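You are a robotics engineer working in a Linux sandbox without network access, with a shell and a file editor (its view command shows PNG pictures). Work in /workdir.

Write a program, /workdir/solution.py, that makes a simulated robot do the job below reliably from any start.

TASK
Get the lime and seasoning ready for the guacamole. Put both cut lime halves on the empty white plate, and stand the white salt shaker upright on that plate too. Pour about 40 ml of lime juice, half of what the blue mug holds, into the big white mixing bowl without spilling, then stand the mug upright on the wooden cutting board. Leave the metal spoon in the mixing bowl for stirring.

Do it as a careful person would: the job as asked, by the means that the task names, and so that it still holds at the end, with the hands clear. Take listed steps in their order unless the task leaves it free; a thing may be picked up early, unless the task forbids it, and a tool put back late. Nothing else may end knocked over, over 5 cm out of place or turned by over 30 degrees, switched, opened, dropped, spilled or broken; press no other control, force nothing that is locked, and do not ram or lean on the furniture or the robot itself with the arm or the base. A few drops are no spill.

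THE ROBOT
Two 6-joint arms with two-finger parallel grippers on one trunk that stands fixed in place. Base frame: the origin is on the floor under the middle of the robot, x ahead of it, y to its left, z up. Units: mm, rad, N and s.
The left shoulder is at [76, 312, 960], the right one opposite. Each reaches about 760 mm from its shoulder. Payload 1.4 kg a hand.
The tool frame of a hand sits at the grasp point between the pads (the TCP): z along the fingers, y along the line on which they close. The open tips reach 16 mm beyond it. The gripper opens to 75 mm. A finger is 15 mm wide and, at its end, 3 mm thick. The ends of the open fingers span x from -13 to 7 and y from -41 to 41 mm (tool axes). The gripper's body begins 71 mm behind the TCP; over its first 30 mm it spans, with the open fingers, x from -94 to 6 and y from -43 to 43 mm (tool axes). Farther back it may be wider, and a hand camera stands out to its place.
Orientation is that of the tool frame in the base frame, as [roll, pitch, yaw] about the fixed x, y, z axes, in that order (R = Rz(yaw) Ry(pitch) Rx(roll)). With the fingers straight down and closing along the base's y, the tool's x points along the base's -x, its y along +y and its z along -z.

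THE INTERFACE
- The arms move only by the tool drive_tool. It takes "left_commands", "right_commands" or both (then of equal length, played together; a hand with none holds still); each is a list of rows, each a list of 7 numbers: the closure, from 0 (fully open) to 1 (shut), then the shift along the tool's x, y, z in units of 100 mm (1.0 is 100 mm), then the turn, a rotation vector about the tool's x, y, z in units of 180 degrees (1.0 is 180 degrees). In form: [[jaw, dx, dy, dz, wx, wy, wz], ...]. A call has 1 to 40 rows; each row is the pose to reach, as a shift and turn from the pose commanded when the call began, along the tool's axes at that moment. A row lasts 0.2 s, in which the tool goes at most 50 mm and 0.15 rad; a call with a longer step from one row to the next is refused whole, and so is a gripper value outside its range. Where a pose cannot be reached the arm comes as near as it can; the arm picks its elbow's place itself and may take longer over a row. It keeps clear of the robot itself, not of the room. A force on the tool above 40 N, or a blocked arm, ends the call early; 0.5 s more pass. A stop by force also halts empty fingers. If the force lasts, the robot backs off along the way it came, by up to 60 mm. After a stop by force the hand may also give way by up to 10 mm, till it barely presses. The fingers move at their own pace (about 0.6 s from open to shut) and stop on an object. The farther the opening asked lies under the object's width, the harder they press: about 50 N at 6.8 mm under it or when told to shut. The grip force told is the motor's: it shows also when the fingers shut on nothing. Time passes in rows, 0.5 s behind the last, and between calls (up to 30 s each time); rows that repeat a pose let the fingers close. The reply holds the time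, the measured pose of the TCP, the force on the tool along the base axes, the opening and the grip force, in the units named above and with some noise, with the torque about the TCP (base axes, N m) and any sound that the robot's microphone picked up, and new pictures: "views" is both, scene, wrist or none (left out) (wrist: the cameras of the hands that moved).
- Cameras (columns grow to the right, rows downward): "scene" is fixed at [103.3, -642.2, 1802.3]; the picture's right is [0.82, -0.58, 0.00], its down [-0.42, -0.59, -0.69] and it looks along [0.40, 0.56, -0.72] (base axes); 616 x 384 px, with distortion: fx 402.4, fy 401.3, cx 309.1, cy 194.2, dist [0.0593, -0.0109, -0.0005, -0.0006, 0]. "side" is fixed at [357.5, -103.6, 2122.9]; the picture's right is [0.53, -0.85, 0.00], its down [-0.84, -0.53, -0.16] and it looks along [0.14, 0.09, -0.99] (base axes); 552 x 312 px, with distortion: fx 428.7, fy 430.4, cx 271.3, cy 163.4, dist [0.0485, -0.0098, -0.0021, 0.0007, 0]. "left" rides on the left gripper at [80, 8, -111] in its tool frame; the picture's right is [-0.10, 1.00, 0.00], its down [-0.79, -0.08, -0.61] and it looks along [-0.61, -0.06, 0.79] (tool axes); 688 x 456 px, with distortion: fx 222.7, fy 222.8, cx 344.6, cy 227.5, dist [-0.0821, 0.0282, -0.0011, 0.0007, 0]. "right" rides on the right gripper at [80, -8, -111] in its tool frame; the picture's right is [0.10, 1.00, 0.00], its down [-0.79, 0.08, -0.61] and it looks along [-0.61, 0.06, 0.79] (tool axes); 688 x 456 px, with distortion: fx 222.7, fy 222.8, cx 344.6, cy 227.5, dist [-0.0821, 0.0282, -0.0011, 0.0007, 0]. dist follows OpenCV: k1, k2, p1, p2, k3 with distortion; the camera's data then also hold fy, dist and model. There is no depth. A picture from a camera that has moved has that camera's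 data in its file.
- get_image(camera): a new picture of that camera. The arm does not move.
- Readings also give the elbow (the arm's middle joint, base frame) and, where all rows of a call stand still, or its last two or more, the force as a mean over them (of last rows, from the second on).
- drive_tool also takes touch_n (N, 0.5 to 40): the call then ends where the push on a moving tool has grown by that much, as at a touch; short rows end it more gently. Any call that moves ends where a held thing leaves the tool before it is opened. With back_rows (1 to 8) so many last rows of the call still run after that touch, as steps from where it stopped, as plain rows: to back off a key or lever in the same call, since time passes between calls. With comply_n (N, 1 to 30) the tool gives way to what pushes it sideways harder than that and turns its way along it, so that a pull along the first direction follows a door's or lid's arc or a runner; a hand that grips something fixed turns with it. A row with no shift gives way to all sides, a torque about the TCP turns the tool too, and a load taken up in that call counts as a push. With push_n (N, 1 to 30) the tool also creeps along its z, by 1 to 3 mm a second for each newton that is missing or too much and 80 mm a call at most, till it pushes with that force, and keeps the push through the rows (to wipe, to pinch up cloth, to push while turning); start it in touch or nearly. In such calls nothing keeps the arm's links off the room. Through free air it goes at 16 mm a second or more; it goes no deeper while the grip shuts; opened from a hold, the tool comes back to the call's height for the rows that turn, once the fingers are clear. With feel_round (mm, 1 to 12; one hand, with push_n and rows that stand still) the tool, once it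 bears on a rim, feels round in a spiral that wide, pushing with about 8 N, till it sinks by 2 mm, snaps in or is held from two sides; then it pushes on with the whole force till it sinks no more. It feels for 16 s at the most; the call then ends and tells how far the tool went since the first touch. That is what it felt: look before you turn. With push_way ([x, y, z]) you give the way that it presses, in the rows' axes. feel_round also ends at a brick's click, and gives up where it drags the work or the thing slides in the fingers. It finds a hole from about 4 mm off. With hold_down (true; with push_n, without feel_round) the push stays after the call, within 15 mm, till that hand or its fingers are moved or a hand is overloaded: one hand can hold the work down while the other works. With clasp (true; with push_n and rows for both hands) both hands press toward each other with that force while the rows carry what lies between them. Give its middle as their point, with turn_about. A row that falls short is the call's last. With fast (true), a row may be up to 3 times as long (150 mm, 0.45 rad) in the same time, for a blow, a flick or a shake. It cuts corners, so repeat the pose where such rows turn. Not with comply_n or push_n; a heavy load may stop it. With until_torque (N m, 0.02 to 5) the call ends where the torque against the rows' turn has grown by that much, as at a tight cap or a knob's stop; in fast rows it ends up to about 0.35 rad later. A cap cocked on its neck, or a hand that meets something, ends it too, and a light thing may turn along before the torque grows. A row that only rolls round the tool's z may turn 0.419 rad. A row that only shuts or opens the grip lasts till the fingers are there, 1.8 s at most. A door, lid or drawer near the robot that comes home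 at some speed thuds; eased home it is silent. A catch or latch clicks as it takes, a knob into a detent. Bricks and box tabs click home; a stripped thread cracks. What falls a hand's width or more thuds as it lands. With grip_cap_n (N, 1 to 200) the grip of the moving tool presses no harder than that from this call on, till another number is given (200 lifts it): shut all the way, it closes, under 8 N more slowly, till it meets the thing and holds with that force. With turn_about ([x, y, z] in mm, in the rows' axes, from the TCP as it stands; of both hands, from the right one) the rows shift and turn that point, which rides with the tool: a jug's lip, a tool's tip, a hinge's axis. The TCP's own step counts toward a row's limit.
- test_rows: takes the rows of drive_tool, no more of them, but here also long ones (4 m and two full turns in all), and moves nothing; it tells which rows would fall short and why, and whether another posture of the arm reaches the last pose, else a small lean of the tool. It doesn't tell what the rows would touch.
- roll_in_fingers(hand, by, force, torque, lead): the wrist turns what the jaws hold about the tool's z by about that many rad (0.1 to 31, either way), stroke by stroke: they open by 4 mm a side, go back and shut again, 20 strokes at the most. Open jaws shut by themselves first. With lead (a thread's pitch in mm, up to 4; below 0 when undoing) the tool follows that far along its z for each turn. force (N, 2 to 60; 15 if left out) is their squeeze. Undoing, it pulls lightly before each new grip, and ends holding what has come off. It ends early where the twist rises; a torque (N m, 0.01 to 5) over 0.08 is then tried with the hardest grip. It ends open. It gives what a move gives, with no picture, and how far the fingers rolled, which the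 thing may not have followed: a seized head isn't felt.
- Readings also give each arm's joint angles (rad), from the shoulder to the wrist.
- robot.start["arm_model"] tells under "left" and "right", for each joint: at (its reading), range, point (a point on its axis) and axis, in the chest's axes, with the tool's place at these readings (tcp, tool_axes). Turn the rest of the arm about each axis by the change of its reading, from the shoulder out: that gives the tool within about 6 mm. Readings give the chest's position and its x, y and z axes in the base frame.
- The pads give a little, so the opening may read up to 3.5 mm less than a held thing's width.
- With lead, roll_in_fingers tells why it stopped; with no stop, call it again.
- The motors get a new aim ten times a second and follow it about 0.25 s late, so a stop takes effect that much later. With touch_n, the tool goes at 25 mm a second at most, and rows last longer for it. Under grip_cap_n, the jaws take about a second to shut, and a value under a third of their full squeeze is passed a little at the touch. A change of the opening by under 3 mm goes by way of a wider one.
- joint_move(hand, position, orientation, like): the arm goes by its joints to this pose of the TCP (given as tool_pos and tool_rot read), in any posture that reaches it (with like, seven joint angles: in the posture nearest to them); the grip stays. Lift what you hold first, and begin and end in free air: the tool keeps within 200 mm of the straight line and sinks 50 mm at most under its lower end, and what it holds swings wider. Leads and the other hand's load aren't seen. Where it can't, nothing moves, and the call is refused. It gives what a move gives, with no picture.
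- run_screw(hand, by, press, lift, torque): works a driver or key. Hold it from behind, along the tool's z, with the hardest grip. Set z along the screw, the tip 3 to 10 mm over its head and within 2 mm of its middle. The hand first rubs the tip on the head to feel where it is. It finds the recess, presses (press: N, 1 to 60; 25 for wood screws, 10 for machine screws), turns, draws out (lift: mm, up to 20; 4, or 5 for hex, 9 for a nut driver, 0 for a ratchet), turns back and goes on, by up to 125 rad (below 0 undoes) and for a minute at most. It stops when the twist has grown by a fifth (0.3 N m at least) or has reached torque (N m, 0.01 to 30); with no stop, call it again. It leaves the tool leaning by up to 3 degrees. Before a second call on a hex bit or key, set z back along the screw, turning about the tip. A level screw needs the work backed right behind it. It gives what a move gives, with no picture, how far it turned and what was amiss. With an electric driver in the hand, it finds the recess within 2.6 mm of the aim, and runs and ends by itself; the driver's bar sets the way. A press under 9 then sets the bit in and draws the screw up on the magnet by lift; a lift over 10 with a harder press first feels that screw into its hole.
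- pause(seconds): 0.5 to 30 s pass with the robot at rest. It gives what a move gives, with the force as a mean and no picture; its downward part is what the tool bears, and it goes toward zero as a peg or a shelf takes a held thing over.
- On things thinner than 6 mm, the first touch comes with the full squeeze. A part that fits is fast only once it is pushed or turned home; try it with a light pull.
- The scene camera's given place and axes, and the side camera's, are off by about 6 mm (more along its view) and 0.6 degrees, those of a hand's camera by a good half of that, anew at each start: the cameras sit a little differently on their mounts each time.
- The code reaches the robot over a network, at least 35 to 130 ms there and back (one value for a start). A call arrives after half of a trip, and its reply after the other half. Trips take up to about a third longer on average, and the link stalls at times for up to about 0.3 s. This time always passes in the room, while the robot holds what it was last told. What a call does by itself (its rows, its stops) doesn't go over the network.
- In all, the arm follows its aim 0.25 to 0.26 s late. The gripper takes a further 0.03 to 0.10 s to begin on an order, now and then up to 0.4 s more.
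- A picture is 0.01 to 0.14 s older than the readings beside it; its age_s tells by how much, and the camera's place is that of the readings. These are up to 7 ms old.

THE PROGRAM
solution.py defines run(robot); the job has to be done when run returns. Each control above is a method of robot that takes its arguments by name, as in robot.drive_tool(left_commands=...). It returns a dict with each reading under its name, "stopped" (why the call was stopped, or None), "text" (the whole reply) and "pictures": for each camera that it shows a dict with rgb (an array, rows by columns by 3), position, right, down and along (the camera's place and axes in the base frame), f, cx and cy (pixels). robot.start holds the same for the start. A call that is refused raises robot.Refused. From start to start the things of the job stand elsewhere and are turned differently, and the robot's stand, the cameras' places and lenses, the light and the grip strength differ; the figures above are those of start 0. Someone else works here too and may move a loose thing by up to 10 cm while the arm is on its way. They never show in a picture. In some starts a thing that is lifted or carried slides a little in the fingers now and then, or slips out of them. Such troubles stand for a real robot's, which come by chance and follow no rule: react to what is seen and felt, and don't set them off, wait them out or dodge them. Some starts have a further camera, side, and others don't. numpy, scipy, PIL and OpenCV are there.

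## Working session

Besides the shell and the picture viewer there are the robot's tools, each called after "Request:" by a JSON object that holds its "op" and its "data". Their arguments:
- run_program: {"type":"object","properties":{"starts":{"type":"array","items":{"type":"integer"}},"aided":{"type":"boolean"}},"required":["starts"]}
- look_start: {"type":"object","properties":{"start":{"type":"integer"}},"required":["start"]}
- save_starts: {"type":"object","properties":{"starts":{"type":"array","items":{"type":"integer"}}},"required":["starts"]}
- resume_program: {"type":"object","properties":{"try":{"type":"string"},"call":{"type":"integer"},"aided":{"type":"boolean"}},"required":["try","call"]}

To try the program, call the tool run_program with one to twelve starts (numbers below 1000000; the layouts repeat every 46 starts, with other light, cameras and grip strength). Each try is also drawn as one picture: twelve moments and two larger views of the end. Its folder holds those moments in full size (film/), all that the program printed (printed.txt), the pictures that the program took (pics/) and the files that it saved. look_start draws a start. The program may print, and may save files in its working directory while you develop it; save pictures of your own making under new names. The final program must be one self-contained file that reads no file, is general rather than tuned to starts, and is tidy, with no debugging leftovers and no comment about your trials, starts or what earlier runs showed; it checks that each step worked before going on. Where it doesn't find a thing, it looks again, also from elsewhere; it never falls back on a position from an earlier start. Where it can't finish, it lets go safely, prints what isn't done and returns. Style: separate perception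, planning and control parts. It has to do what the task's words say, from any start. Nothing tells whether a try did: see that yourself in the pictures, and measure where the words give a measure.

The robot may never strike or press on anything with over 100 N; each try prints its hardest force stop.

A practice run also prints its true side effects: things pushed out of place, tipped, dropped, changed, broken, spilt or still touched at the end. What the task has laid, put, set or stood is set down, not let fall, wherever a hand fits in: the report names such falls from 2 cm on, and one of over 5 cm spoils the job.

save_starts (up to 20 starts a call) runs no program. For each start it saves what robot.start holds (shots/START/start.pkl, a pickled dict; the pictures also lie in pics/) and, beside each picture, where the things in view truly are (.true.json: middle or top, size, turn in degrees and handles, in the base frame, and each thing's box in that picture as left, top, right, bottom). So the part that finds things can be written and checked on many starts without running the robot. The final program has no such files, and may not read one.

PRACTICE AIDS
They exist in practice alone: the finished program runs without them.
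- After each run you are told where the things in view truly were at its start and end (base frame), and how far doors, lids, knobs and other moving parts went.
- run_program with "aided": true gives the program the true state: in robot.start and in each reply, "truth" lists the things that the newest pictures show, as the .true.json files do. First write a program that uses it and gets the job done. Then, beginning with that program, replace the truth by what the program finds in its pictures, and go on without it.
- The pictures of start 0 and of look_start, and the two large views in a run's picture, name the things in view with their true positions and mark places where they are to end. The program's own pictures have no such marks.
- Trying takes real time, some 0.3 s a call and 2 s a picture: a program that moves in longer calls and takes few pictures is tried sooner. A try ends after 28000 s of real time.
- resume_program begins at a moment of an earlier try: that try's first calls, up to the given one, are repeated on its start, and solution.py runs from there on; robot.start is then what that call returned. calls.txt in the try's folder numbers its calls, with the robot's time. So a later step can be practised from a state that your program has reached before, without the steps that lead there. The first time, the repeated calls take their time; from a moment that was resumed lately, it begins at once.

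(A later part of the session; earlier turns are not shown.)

View /workdir/dev/m3.png

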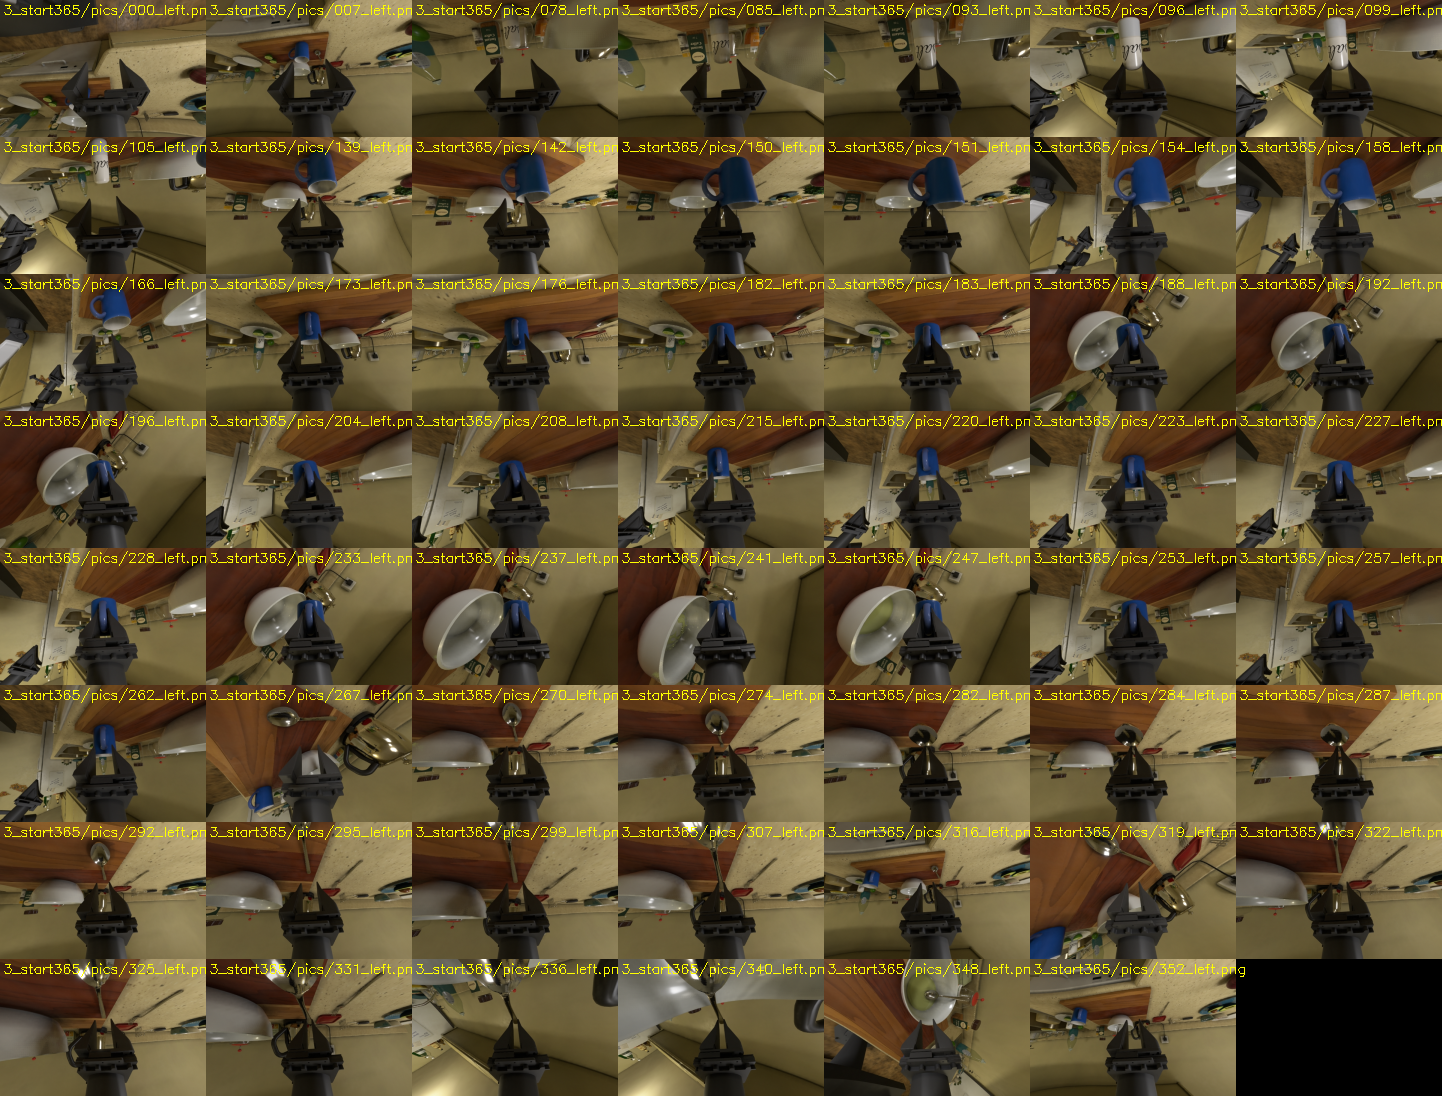

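View /workdir/dev/m4.png

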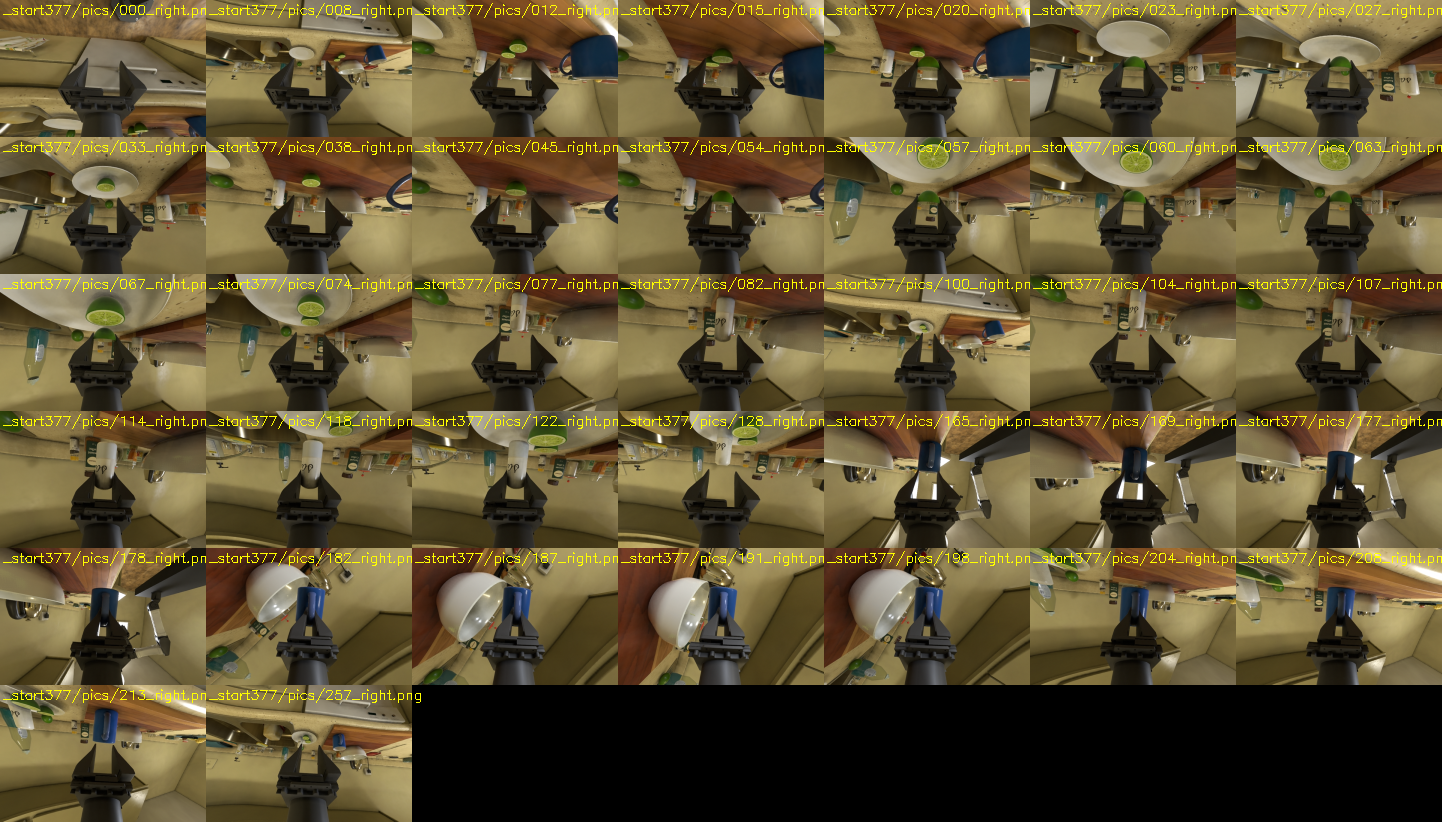

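```bash
cd /workdir; grep -nE "^(import|from) " solution.py; echo ---; grep -nEi "open\(|pickle|imread|imwrite|np\.load|np\.save|\.json|truth|debug|TODO|start [0-9]+|trial" solution.py; echo ---; grep -n "print(" solution.py; python -m py_compile solution.py && echo compiles; for d in runs/053_start*; do cmp -s solution.py $d/solution.py && tail -1 $d/printed.txt; done | sort | uniq -c
```

```text
6:import collections
7:import contextlib
8:import copy
9:import itertools
10:import re
11:from dataclasses import dataclass
12:from functools import partial
14:import cv2
15:import numpy as np
16:from scipy.spatial import ConvexHull
17:from scipy.spatial.distance import cdist
18:from scipy.spatial.transform import Rotation
---
919:        hand, trial = self.holders[name], copy.deepcopy(self)
927:        trial.put_in_hand(name, hand, holds[merit.argmax()])
929:            trial.unsettle(name)
930:            sureness = trial.absorb_all(views)[name]
932:            self.put_in_hand(name, hand, trial.in_hand(name))
1752:    def open(self, hand, opening):
1891:        self.body.open(hand, GRIPS[kind_of(name)].opening)
1993:        self.body.open(hand, opening)
---
2159:            print("Trouble:", trouble)
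2185:    print("Not done: " + "; ".join(undone) if undone else "All is done.")
compiles
     12 All is done.
```

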